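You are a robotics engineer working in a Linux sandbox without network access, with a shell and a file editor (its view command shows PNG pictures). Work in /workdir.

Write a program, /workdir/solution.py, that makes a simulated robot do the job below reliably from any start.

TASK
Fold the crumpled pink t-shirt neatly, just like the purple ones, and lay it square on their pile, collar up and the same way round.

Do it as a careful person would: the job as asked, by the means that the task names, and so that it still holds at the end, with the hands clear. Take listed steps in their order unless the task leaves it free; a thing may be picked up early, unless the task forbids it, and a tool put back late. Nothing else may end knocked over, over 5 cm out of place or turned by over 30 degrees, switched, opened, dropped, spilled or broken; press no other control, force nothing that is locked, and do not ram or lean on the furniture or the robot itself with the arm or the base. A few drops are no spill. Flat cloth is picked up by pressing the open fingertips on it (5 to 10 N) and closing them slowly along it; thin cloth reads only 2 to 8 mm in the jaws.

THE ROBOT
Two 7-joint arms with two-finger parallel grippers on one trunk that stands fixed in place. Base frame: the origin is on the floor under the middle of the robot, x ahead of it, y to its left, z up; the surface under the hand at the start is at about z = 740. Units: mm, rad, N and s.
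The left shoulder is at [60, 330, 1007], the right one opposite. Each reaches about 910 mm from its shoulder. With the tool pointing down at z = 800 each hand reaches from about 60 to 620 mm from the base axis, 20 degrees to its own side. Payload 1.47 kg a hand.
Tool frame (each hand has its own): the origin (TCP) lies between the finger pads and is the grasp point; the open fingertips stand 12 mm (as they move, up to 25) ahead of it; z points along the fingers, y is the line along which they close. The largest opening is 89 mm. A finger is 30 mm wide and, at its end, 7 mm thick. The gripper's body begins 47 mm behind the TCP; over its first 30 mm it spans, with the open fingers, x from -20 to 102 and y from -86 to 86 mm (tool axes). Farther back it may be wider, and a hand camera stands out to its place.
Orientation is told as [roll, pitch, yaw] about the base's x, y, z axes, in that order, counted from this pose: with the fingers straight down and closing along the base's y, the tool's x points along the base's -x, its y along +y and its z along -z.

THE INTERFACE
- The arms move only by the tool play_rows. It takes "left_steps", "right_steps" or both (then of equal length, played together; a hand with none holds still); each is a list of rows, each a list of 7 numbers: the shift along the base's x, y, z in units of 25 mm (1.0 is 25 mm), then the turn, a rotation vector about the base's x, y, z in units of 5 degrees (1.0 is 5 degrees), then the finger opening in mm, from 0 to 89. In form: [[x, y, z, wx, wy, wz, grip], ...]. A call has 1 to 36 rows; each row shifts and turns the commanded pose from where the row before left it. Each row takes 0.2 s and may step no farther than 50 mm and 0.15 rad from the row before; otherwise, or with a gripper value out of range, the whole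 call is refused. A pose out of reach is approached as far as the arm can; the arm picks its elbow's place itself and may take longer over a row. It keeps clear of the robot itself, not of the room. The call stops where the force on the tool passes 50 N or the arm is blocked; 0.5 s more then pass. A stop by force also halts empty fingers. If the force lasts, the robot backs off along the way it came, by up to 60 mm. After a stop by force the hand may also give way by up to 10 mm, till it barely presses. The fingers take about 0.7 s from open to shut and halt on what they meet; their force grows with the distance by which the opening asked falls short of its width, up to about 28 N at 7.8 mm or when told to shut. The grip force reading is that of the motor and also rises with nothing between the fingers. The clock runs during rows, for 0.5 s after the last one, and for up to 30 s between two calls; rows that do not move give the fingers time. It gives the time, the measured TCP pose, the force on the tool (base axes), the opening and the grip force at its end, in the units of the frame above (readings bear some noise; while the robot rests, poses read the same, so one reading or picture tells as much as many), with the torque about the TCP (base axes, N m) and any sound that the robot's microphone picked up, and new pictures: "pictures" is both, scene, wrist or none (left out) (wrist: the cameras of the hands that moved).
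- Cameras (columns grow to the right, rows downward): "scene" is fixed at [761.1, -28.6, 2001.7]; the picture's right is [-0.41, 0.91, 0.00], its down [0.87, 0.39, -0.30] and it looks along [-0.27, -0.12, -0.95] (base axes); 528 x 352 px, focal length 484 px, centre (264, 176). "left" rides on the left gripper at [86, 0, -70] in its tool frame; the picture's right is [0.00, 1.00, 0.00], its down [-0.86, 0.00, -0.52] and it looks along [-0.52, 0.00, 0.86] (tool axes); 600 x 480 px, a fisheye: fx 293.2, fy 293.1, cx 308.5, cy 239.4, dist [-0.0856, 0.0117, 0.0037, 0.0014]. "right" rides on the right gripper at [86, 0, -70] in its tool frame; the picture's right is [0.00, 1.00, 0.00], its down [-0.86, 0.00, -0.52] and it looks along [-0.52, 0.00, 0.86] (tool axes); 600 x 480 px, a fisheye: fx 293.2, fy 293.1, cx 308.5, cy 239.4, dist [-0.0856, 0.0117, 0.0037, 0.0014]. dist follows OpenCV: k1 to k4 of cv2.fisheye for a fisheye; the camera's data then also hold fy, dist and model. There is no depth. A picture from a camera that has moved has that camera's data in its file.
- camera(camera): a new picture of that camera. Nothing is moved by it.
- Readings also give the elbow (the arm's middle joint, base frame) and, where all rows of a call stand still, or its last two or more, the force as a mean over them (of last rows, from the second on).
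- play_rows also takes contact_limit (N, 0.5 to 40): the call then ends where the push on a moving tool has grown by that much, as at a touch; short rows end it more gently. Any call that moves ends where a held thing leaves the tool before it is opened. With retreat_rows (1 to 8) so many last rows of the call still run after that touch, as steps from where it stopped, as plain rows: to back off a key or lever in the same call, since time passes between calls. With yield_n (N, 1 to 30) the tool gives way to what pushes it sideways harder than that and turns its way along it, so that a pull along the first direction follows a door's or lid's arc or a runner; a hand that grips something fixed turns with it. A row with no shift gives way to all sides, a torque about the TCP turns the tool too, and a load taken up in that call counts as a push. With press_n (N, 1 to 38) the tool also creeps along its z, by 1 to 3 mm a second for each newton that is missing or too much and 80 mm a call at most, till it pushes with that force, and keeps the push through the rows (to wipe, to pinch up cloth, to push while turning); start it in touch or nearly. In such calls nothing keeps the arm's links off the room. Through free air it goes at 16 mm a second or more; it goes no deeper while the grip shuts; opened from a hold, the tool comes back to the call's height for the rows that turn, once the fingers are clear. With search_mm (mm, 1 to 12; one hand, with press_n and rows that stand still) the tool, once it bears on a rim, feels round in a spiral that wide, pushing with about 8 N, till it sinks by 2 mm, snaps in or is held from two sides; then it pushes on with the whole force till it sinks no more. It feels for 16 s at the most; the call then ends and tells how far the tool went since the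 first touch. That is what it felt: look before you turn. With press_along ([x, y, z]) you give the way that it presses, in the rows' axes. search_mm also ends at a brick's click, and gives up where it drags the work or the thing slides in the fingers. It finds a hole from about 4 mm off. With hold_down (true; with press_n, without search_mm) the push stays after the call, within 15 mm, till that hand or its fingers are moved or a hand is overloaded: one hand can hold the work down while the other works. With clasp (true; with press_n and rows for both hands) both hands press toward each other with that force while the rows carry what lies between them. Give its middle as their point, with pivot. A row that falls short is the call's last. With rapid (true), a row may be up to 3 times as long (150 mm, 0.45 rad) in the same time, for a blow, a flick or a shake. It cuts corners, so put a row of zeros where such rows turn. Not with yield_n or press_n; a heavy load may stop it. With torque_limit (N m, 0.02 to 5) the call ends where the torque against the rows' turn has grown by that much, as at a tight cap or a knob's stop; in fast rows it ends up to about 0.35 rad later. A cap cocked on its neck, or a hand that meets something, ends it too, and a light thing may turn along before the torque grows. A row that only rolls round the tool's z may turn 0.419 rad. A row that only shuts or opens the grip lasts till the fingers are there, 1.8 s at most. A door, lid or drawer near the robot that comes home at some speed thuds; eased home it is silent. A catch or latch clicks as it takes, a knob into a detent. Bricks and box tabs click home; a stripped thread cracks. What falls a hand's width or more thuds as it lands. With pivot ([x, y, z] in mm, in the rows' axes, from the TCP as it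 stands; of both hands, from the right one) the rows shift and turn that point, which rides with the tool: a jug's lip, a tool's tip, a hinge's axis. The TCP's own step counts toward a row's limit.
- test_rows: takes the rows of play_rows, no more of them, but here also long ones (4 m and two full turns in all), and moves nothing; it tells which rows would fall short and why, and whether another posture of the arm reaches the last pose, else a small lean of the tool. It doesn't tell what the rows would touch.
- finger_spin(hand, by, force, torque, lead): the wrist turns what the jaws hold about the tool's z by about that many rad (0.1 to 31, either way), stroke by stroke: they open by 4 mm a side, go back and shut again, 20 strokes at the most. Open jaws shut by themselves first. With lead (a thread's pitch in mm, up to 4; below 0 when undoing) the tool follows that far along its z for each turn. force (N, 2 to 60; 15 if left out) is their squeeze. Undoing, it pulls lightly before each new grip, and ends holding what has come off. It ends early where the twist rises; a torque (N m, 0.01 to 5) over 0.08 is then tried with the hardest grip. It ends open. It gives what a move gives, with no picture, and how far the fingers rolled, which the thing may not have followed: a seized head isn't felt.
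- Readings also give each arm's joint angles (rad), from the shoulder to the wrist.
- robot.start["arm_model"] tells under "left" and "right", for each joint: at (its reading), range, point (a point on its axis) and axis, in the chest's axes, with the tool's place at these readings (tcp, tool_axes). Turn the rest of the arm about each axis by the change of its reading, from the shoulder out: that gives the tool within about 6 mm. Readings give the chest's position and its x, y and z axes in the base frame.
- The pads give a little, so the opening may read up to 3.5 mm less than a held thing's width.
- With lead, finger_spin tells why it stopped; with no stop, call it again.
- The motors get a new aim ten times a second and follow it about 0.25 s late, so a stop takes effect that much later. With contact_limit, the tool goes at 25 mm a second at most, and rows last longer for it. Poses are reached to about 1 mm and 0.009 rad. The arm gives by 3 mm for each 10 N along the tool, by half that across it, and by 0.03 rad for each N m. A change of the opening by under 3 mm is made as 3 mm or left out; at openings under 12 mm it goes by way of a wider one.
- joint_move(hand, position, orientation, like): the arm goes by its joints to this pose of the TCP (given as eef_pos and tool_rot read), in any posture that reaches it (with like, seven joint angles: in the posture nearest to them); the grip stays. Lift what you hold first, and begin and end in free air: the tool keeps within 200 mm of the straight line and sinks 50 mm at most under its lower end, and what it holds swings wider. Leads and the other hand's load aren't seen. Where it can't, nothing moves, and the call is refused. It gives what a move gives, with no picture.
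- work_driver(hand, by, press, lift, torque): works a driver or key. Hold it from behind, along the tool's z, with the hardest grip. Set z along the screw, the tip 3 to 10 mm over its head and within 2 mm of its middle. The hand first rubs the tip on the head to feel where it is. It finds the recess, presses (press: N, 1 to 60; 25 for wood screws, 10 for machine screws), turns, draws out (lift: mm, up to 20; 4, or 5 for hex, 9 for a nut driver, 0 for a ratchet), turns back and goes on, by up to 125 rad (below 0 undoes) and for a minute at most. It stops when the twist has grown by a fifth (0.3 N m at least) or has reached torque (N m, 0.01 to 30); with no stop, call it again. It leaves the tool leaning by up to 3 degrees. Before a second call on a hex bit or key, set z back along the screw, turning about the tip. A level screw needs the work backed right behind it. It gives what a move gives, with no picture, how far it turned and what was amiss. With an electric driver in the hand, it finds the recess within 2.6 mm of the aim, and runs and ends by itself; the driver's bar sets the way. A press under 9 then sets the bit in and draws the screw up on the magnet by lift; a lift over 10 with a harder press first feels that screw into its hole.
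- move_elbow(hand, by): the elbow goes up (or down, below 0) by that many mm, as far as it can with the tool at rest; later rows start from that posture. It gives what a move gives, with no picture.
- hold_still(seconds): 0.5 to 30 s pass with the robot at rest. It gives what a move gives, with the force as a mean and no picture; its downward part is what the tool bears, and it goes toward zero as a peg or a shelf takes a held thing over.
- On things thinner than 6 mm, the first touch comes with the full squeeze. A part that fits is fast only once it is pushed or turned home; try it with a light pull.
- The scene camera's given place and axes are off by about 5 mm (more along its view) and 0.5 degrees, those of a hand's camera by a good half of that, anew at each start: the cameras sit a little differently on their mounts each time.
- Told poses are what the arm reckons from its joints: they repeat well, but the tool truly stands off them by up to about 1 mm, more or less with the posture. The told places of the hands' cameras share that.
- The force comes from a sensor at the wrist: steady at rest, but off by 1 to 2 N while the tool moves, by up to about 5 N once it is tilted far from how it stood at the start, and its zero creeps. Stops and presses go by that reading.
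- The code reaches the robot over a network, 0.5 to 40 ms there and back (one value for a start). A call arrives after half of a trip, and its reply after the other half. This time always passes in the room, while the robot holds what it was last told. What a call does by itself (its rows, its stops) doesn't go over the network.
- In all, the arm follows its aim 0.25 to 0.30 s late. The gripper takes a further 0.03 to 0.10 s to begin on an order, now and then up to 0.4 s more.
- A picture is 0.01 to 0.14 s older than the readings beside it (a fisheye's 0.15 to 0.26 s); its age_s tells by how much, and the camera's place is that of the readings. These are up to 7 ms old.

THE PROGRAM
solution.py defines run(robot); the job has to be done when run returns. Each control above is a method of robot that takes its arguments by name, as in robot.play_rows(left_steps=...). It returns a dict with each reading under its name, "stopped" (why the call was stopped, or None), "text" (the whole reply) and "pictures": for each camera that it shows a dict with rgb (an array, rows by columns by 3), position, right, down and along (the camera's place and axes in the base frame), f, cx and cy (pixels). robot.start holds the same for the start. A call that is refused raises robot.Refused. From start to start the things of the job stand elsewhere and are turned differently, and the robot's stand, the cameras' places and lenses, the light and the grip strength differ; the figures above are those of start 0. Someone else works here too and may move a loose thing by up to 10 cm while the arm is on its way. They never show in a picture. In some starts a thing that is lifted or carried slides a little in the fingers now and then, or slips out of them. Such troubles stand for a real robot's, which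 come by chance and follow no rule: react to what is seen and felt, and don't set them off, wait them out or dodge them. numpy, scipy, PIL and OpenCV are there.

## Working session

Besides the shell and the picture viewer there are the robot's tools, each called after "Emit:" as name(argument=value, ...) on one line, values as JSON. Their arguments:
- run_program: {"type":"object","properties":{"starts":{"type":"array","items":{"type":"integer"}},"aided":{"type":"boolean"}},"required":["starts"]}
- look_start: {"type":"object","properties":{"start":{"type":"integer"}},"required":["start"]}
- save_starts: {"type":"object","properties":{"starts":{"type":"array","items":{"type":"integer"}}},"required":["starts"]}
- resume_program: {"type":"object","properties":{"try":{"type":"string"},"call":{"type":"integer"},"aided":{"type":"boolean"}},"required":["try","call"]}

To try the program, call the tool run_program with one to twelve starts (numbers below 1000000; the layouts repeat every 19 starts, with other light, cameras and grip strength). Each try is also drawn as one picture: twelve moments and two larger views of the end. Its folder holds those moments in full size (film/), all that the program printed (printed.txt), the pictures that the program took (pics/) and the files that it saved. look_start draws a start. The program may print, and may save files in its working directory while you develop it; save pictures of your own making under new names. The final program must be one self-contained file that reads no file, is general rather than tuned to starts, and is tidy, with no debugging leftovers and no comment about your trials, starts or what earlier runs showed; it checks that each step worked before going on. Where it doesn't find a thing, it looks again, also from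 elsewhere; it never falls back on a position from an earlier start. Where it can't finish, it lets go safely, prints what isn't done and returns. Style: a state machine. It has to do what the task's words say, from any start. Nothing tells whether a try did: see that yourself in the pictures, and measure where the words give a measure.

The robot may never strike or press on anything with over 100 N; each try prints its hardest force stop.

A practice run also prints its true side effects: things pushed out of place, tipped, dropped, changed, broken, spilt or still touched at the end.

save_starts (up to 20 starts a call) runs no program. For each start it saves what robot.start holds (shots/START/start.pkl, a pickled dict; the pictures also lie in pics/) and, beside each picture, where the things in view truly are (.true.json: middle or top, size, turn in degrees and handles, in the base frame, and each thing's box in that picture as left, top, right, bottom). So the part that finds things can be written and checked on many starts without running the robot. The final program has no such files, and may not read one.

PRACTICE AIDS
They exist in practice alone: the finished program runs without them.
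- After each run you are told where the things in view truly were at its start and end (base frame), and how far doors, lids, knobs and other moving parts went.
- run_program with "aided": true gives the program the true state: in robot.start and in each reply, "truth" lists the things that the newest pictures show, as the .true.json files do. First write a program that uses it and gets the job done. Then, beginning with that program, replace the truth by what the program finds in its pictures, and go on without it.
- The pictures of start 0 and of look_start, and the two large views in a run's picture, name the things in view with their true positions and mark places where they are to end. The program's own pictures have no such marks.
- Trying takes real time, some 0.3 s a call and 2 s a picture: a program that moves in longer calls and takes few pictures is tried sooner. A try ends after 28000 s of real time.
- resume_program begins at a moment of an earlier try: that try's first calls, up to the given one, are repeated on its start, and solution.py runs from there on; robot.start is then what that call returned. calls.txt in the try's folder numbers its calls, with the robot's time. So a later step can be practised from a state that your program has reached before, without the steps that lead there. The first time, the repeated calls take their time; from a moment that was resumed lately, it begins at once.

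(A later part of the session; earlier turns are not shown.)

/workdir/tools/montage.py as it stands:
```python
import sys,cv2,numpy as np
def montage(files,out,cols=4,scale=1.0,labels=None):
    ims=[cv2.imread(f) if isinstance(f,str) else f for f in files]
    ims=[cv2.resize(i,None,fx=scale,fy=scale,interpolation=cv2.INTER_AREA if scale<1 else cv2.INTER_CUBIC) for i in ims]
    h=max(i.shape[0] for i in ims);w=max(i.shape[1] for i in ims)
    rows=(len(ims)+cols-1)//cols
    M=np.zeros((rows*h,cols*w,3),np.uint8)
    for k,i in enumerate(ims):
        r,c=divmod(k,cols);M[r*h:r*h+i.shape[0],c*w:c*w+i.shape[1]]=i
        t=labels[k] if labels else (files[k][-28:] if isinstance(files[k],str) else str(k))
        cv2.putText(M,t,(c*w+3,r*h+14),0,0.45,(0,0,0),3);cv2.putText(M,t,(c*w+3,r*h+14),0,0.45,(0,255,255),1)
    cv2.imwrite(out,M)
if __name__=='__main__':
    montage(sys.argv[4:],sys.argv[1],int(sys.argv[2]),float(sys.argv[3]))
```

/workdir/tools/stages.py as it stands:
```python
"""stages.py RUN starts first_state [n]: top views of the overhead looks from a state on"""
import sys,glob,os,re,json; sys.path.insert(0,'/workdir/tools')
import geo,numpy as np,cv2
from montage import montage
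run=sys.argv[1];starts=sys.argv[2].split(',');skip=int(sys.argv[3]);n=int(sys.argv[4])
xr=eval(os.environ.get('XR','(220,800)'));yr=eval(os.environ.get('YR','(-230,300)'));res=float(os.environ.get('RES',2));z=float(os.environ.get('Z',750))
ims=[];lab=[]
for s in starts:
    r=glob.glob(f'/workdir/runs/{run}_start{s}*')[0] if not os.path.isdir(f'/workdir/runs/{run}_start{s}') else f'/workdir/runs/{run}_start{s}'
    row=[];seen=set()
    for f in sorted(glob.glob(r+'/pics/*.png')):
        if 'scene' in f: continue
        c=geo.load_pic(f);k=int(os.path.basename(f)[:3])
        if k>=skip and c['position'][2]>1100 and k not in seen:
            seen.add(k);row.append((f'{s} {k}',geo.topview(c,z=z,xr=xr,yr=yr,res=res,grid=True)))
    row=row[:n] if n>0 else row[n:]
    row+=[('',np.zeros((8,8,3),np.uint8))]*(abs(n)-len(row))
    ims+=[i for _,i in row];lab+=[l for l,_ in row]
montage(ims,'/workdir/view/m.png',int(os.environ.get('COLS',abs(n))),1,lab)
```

View /workdir/view/m.png

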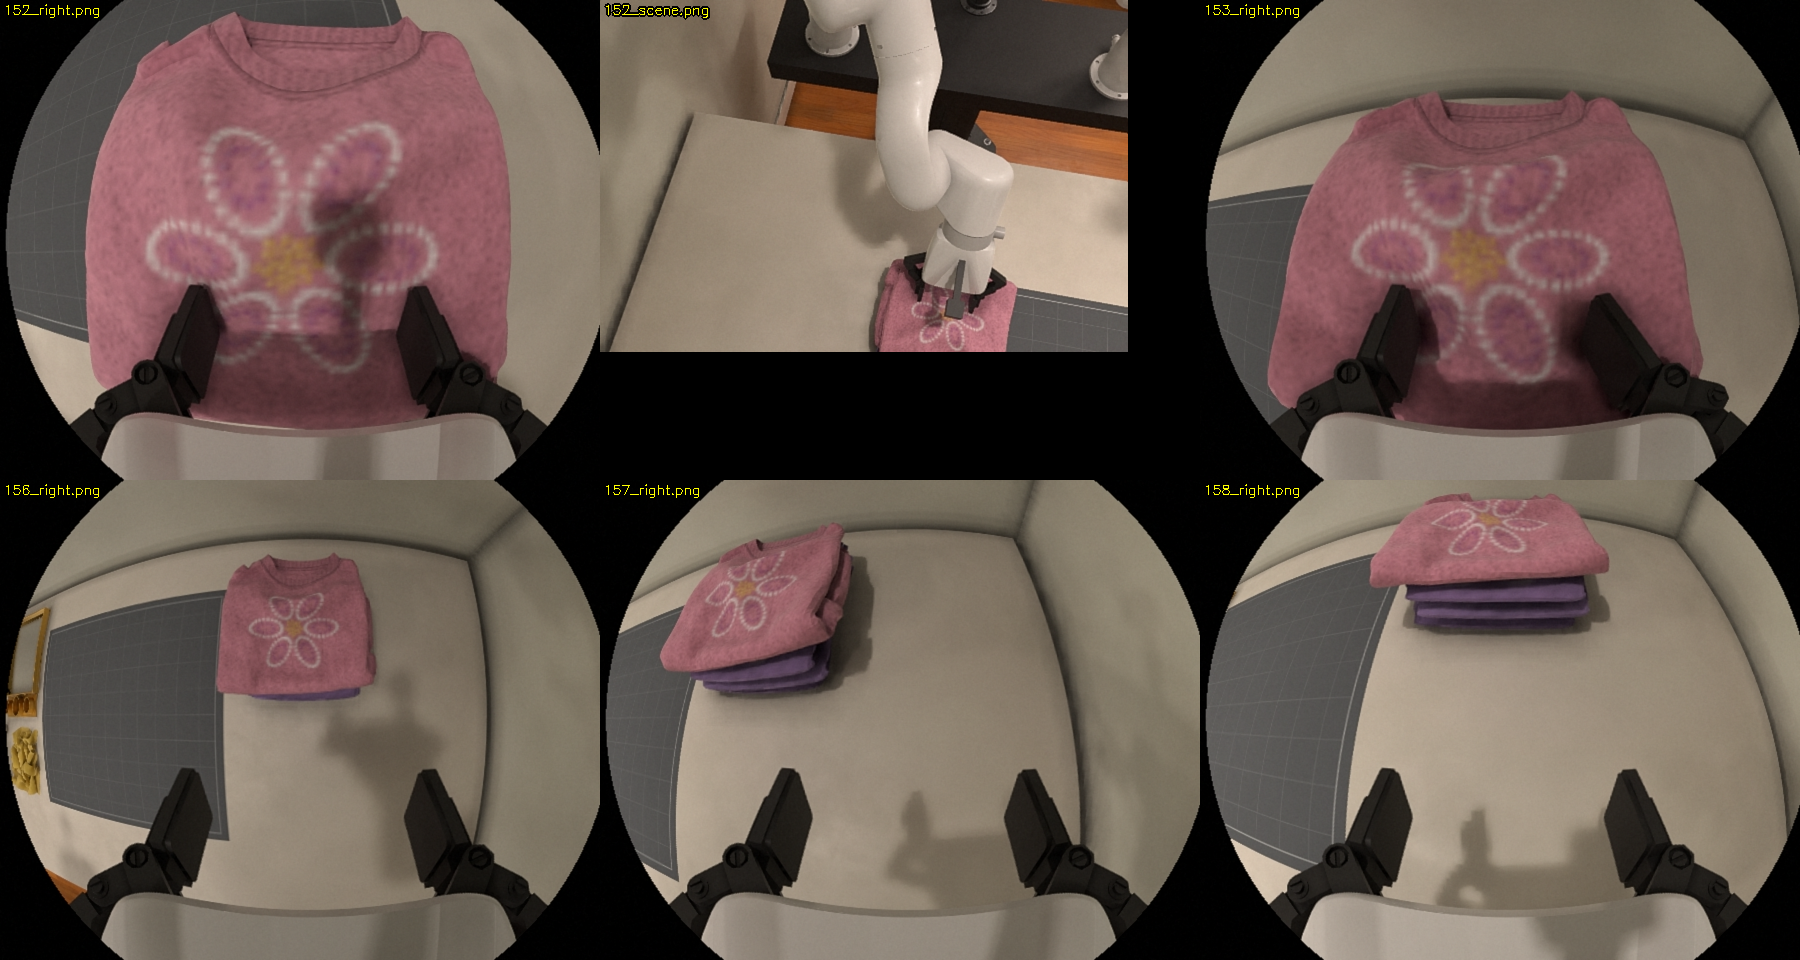

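```bash
cd /workdir; cp -r src /tmp/src_027; cat tools/looks.py tools/brief.sh; ls -d runs/022*; for s in 0 2 3 4 5 6 7 8 10 14 16; do echo "--- $s"; grep -E "^==|fit|Trouble" runs/022_start$s/log.txt | grep -v hang_and_lay | awk '{printf "%s ", ($1=="=="? $2 : $0)} END{print ""}' | sed 's/area [0-9.]*//g; s/survey //g; s/  */ /g' | cut -c1-1100; done
```

```text
"""looks.py 'runs/020*' res [first last] : one row per run, top views of its two-hand looks"""
import sys,glob,os; sys.path.insert(0,'/workdir/tools')
import geo,numpy as np,cv2
from montage import montage
def looks(r):
    out=[]
    for f in sorted(glob.glob(r+'/pics/*_left.png')):
        g=f.replace('left','right')
        if os.path.exists(g):
            cams=[geo.load_pic(f),geo.load_pic(g)]
            if cams[0]['right'][1]<-0.95 and cams[1]['right'][1]<-0.95 and cams[0]['position'][2]>1100: out.append((os.path.basename(f)[:3],cams))
    return out
def tv(cams,xr,yr,res,z=745):
    a,b=[geo.topview(c,z=z,xr=xr,yr=yr,res=res,grid=i==0) for i,c in enumerate(cams)]
    return a
if __name__=='__main__':
    runs=[r for p in sys.argv[1].split(',') for r in sorted(glob.glob(p),key=lambda r:(r.split('_')[0],int(r.split('start')[1])))]
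    res=float(sys.argv[2]);sl=slice(*[int(v) if v!='-' else None for v in sys.argv[3:5]]) if len(sys.argv)>3 else slice(2,None)
    xr=eval(os.environ.get('XR','(230,800)'));yr=eval(os.environ.get('YR','(-300,380)'));cols=int(os.environ.get('COLS',0))
    rows=[[(r.split('/')[-1][4:].replace('start','s')+' '+n,tv(c,xr,yr,res)) for n,c in looks(r)[sl]] for r in runs]
    if cols: items=[x for r in rows for x in r]
    else:
        cols=max(map(len,rows));items=[x for r in rows for x in r+[('',np.zeros((8,8,3),np.uint8))]*(cols-len(r))]
        cols*=int(os.environ.get('PER',1))
    montage([i for _,i in items],'/workdir/view/m.png',cols,1,[l for l,_ in items])
#!/bin/bash
# brief.sh RUN starts...
r=$1; shift
for s in "$@"; do echo "--- $s"; grep -E "^==|Trouble|fit|END|STOPPED|Error|box|Not done" runs/${r}_start$s/log.txt | grep -v "hang_and_lay\|== survey\|^package" | sed 's/^ *//; s/== //; s/area [0-9.]*//; s/, /,/g; s/  */ /g' | tr '\n' '|' | cut -c1-1500; echo; done
runs/022_start0
runs/022_start1
runs/022_start10
runs/022_start14
runs/022_start16
runs/022_start2
runs/022_start3
runs/022_start4
runs/022_start5
runs/022_start6
runs/022_start7
runs/022_start8
--- 0
get_ready hang_up stretch fit [602.4, 41.0, 357.3, 0.0, 400.0, 6.8, 25.9, 15.1] spread fit [543.0, 34.2, 180.3, 0.0, 400.0, 3.4, 23.7, 16.7] spread fit [531.2, 45.7, 178.6, 0.0, 400.0, 4.1, 12.1, 40.5] spread fit [509.0, 41.9, 180.4, 0.0, 400.0, 1.9, 10.1, 8.7] fold_right_side Trouble: stopped in row 8 (right hand): the arm was blocked (forearm on something outside); the commanded pose is now the measured one let_go fit [508.9, 41.5, 180.3, 0.0, 400.0, 1.9, 9.5, 8.9] fold_right_side fold_left_side fold_in_half Trouble: the shirt is not folded neatly let_go 
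--- 2
get_ready hang_up stretch fit [690.1, 35.2, 225.6, 134.7, 27.5, 3.4, 18.3, 21.1] spread fit [547.4, 43.0, 180.3, 108.2, 115.2, 6.5, 42.2, 17.8] hang_up stretch fit [642.6, 13.9, 6.7, 352.5, 65.6, 2.0, 15.4, 12.7] hang_up stretch fit [670.4, 57.4, 63.8, 296.7, 53.1, 1.5, 7.4, 8.4] hang_up stretch fit [621.5, 50.2, 0.7, 2.2, 109.1, 2.2, 5.9, 20.5] hang_up 
--- 3
get_ready hang_up stretch fit [701.5, 31.3, 316.3, 42.4, -14.7, 3.9, 31.2, 18.7] hang_up stretch fit [573.4, 22.8, 5.9, 348.4, 121.6, 5.6, 25.0, 26.5] hang_up stretch fit [584.5, 15.1, 218.2, 139.8, 65.5, 2.6, 6.2, 28.9] spread fit [457.1, 48.0, 178.7, 0.0, 400.0, 4.3, 18.7, 12.8] spread fit [454.2, 45.8, 181.3, 0.0, 400.0, 4.2, 18.8, 8.9] spread fit [455.9, 49.2, 181.2, 0.0, 400.0, 3.6, 15.4, 10.5] spread 
--- 4
get_ready hang_up stretch fit [605.5, 37.1, 357.2, 1.6, 117.4, 2.2, 16.6, 18.9] spread fit [551.5, 22.4, 186.3, 0.0, 400.0, 4.7, 28.9, 76.2] spread fit [518.3, 50.0, 181.2, 0.0, 400.0, 3.4, 9.0, 64.5] spread fit [514.5, 48.6, 181.9, 0.0, 400.0, 3.7, 8.1, 65.1] fold_right_side fold_left_side fold_in_half draw_pile lay_on_pile check_stack return_pile finish 
--- 5
get_ready hang_up stretch fit [620.8, 43.2, 233.1, 129.5, 46.8, 3.8, 42.9, 15.1] spread fit [450.7, 50.8, 173.9, 0.0, 400.0, 9.2, 38.9, 24.5] spread fit [487.8, 32.5, 181.9, 0.0, 400.0, 3.7, 7.6, 44.6] spread fit [458.3, 42.5, 180.2, 0.0, 400.0, 2.3, 8.0, 13.1] fold_right_side fold_left_side fold_in_half draw_pile lay_on_pile check_stack return_pile Trouble: stopped in row 6 (right hand): the arm was blocked; the commanded pose is now the measured one let_go 
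--- 6
get_ready hang_up stretch fit [617.2, 43.3, 2.2, 357.8, 114.0, 3.7, 39.6, 41.6] spread fit [571.9, 43.7, 185.6, 0.0, 400.0, 7.6, 39.7, 29.6] spread fit [516.6, 55.0, 178.2, 0.0, 400.0, 7.1, 18.1, 63.3] spread fit [510.0, 39.1, 179.8, 0.0, 400.0, 4.7, 15.4, 43.3] spread fit [505.6, 37.3, 179.1, 0.0, 400.0, 4.9, 15.5, 33.7] spread fit [504.1, 36.5, 178.5, 0.0, 400.0, 4.2, 16.9, 24.9] spread fit [505.0, 37.5, 179.1, 0.0, 400.0, 3.7, 13.6, 22.2] fold_right_side fold_left_side fold_in_half Trouble: the shirt is not folded neatly let_go 
--- 7
get_ready hang_up stretch fit [668.3, 55.3, 228.9, 132.1, 52.0, 2.0, 17.6, 6.1] hang_up stretch fit [762.4, 44.8, 317.6, 43.2, -39.9, 2.3, 7.5, 32.6] spread fit [511.2, 52.2, 178.0, 0.0, 400.0, 5.4, 21.6, 48.2] spread fit [511.6, 42.6, 179.3, 0.0, 400.0, 5.0, 21.0, 44.0] spread fit [512.0, 45.2, 179.5, 0.0, 400.0, 3.8, 19.4, 44.3] spread fit [507.9, 43.9, 179.6, 0.0, 400.0, 3.8, 18.7, 41.8] spread fit [506.4, 43.1, 178.6, 0.0, 400.0, 4.6, 17.2, 49.4] fold_right_side fold_left_side fold_in_half Trouble: the shirt is not folded neatly let_go 
--- 8
get_ready hang_up stretch fit [697.8, 25.6, 223.5, 136.6, 26.4, 3.7, 18.8, 20.8] spread fit [501.0, 53.1, 176.3, 0.0, 400.0, 7.4, 37.3, 48.7] hang_up stretch fit [652.6, 16.9, 4.0, 355.2, 57.9, 1.8, 10.6, 15.5] hang_up stretch fit [765.5, 57.1, 117.7, 241.4, -42.5, 0.9, 9.8, 5.5] hang_up stretch fit [645.4, 63.4, 354.1, 8.2, 79.4, 2.6, 17.4, 18.3] hang_up 
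--- 10
get_ready hang_up stretch fit [599.1, 44.1, 354.8, 5.2, 124.7, 2.4, 19.0, 12.7] spread fit [585.5, 10.0, 184.8, 0.0, 400.0, 4.4, 30.3, 50.3] spread fit [549.3, 38.8, 181.1, 0.0, 400.0, 3.7, 25.8, 10.0] spread fit [544.9, 39.2, 179.7, 0.0, 400.0, 3.4, 22.3, 10.8] spread fit [545.4, 40.7, 180.6, 0.0, 400.0, 2.8, 15.4, 32.0] spread fit [542.3, 42.8, 181.2, 0.0, 400.0, 3.6, 11.1, 46.1] fold_right_side fold_left_side fold_in_half draw_pile lay_on_pile check_stack take_off 
--- 14
get_ready hang_up stretch fit [646.7, 49.1, 222.4, 136.0, 67.8, 2.4, 13.1, 19.1] spread fit [547.5, 0.4, 180.0, 0.0, 400.0, 2.5, 16.0, 26.3] spread fit [546.6, -1.5, 180.8, 0.0, 400.0, 2.1, 14.8, 11.5] spread fit [544.6, -0.2, 182.1, 0.0, 400.0, 1.9, 12.9, 12.9] fold_right_side fold_left_side fold_in_half draw_pile lay_on_pile Trouble: a hand did not get to its place let_go 
--- 16
get_ready hang_up stretch fit [668.8, 26.4, 224.4, 135.8, 19.4, 3.7, 19.7, 26.2] hang_up stretch fit [595.6, 25.9, 224.4, 128.4, 94.7, 3.2, 11.3, 30.0] hang_up stretch fit [580.9, 54.3, 3.2, 344.0, 139.8, 4.6, 42.3, 43.0] spread fit [507.8, -17.9, 181.4, 0.0, 400.0, 8.5, 25.2, 31.4] spread fit [472.0, -0.3, 181.8, 0.0, 400.0, 1.8, 15.5, 10.1] spread fit [462.9, 2.8, 180.7, 0.0, 400.0, 1.9, 9.2, 11.6] fold_right_side fold_left_side fold_in_half Trouble: the shirt is not folded neatly let_go 
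```

```bash
cd /workdir; XR=200,860 YR=-320,400 python tools/looks.py 'runs/022_start0,runs/022_start2,runs/022_start3,runs/022_start4,runs/022_start5,runs/022_start6' 2.7 2 9
```

```text
(no output)
```

View /workdir/view/m.png

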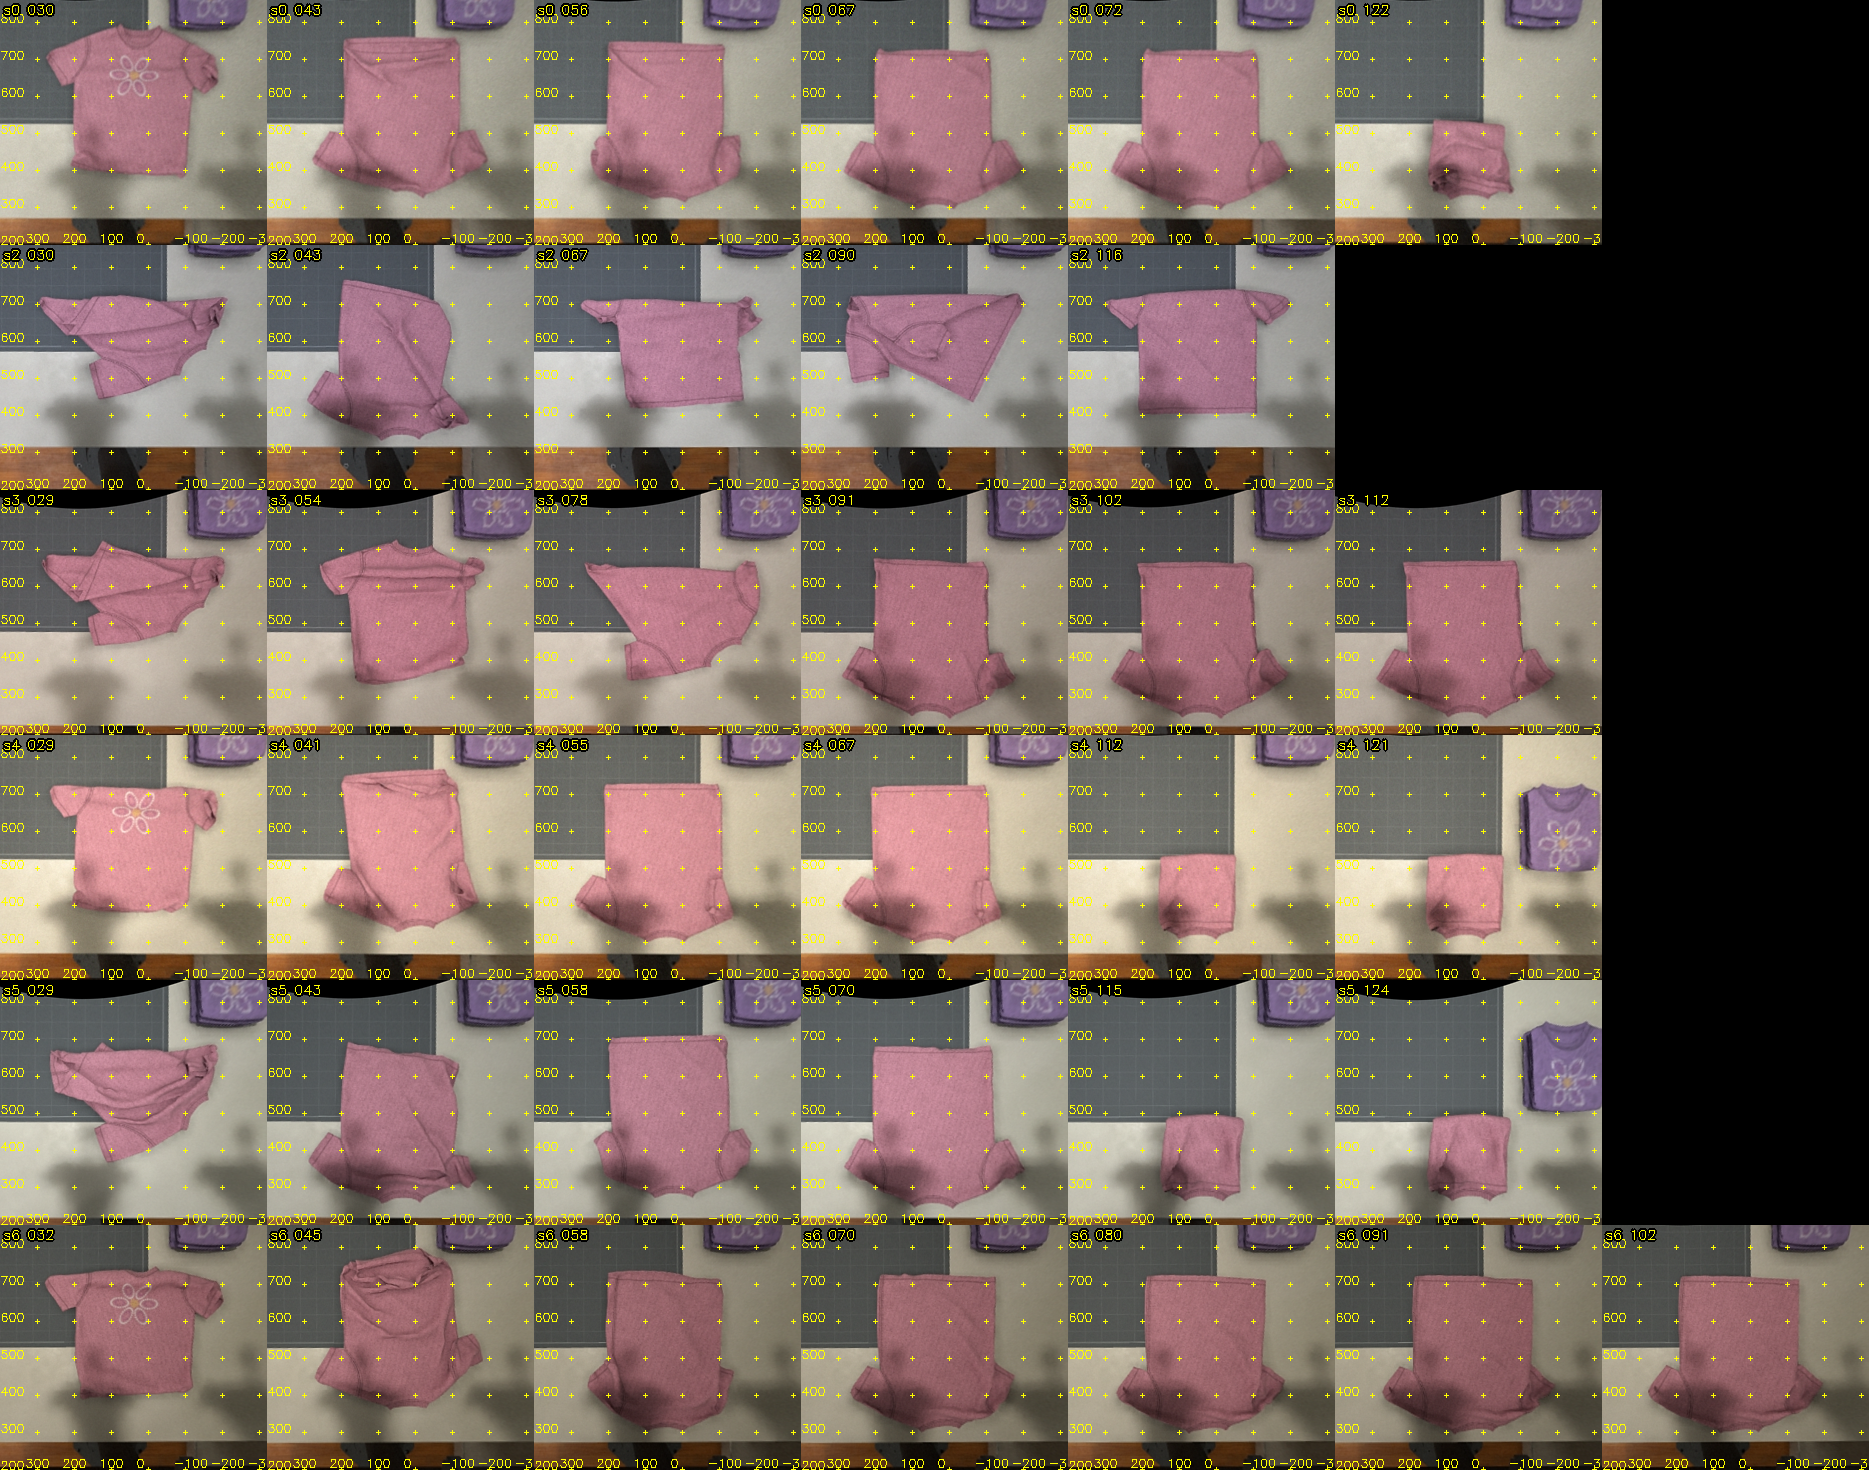

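```bash
cd /workdir; XR=200,860 YR=-320,400 python tools/looks.py 'runs/022_start7,runs/022_start8,runs/022_start10,runs/022_start14,runs/022_start16' 2.5 2 9
```

```text
(no output)
```

View /workdir/view/m.png

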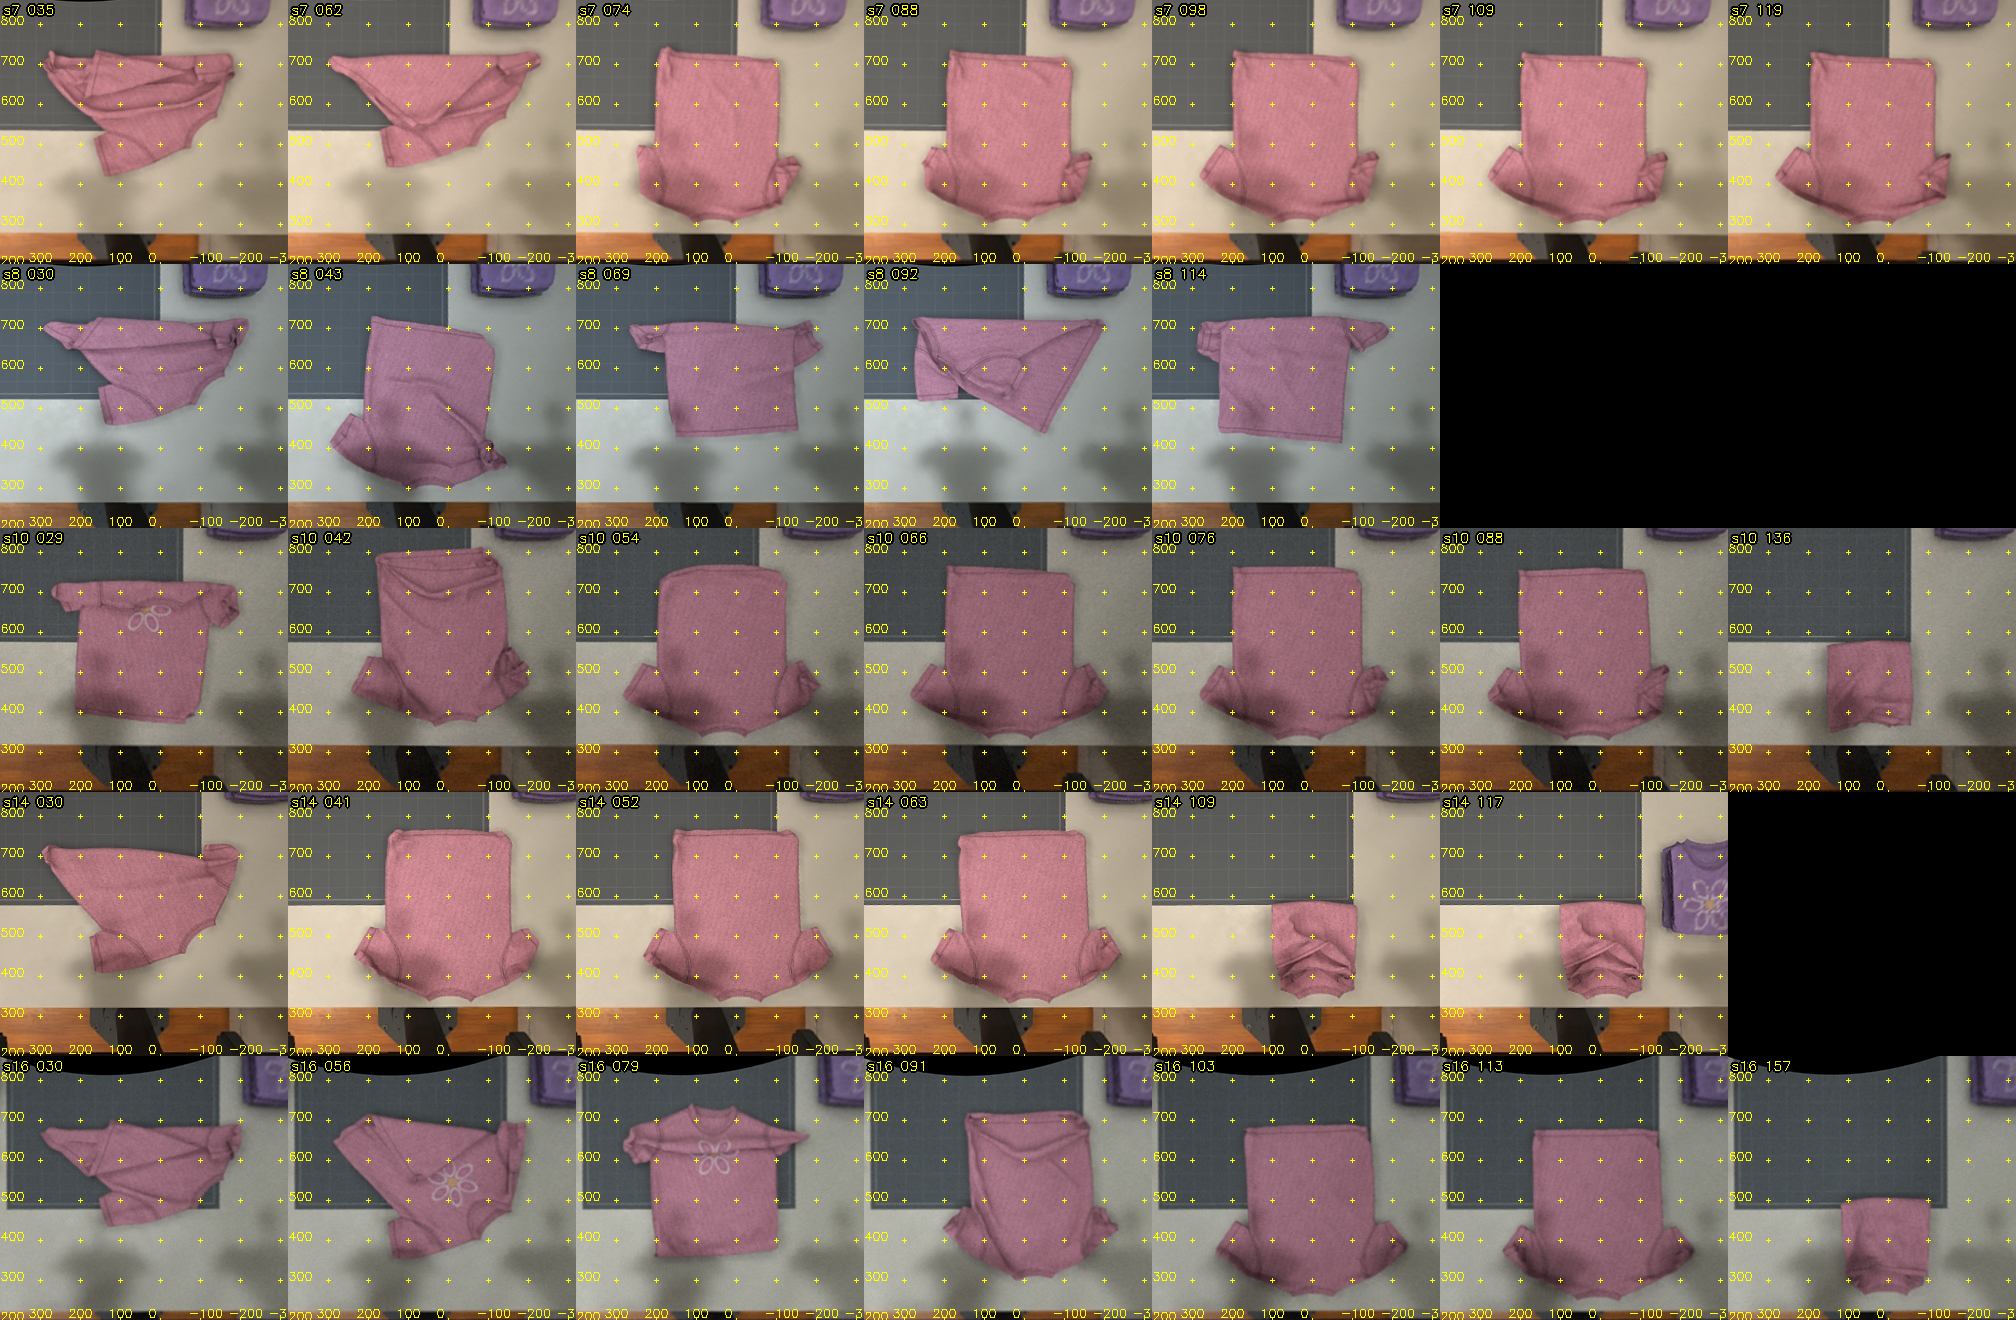

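```bash
cd /workdir; cat tools/off.py | head -60; cat tools/geo.py | head -40; XR=300,800 YR=-270,270 RES=1.4 COLS=5 python tools/stages.py 023 14 60 10
```

```text
"""offline access to the program's vision on saved pictures"""
import sys,glob,os;sys.path.insert(0,'/workdir/tools')
import geo,numpy as np,cv2,types
from looks import looks
from montage import montage
S=types.ModuleType('S');sys.modules['S']=S
exec(''.join(open(f).read() for f in sorted(glob.glob('/workdir/src/*.py'))),S.__dict__)
def views(r):
    L=looks(r);T=[S.table_tones(c['rgb']) for c in L[0][1]]
    return [(n,S.View(c,T)) for n,c in L],T
import numpy as np, cv2, json, pickle
def load_pic(path):
    c=json.load(open(path[:-4]+'.json'))
    c['rgb']=cv2.imread(path)[:,:,::-1].copy()
    return c
def project(c,P):
    P=np.asarray(P,float)-np.asarray(c['position'],float)
    x=P@np.asarray(c['right']);y=P@np.asarray(c['down']);z=P@np.asarray(c['along'])
    if c.get('model')=='fisheye':
        r=np.hypot(x,y)+1e-9;t=np.arctan2(r,z);k=c['dist']
        td=t*(1+k[0]*t**2+k[1]*t**4+k[2]*t**6+k[3]*t**8)
        return np.stack([c['cx']+c['f']*td*x/r,c['cy']+c['fy']*td*y/r],-1)
    z=np.maximum(z,1e-3)
    return np.stack([c['cx']+c['f']*x/z,c['cy']+c.get('fy',c['f'])*y/z],-1)
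def ray(c,uv):
    uv=np.asarray(uv,float)
    x=(uv[...,0]-c['cx'])/c['f'];y=(uv[...,1]-c['cy'])/c.get('fy',c['f'])
    if c.get('model')=='fisheye':
        td=np.hypot(x,y)+1e-9;t=td.copy();k=c['dist']
        for _ in range(12):
            t=t-(t*(1+k[0]*t**2+k[1]*t**4+k[2]*t**6+k[3]*t**8)-td)/(1+3*k[0]*t**2+5*k[1]*t**4+7*k[2]*t**6+9*k[3]*t**8)
        x,y,z=np.sin(t)*x/td,np.sin(t)*y/td,np.cos(t)
    else: z=np.ones_like(x)
    d=x[...,None]*np.asarray(c['right'])+y[...,None]*np.asarray(c['down'])+z[...,None]*np.asarray(c['along'])
    return d/np.linalg.norm(d,axis=-1,keepdims=True)
def on_plane(c,uv,z):
    d=ray(c,uv);p=np.asarray(c['position'],float)
    return p+d*((z-p[2])/d[...,2])[...,None]
def topview(c,z=740,xr=(100,1150),yr=(-700,800),res=1.5,grid=True):
    # x up, y left
    xs=np.arange(xr[1],xr[0],-res);ys=np.arange(yr[1],yr[0],-res)
    Y,X=np.meshgrid(ys,xs)
    uv=project(c,np.stack([X,Y,np.full_like(X,z)],-1)).astype(np.float32)
    im=cv2.remap(np.ascontiguousarray(c['rgb'][:,:,::-1]),uv[...,0],uv[...,1],cv2.INTER_CUBIC)
    if grid:
        for x in range(int(np.ceil(xr[0]/100)*100),int(xr[1]),100):
            r=int((xr[1]-x)/res)
            cv2.putText(im,str(x),(0,r),0,0.4,(0,255,255),1)
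            for y in range(int(np.ceil(yr[0]/100)*100),int(yr[1]),100):
                cc=int((yr[1]-y)/res); cv2.drawMarker(im,(cc,r),(0,255,255),cv2.MARKER_CROSS,5,1)
```

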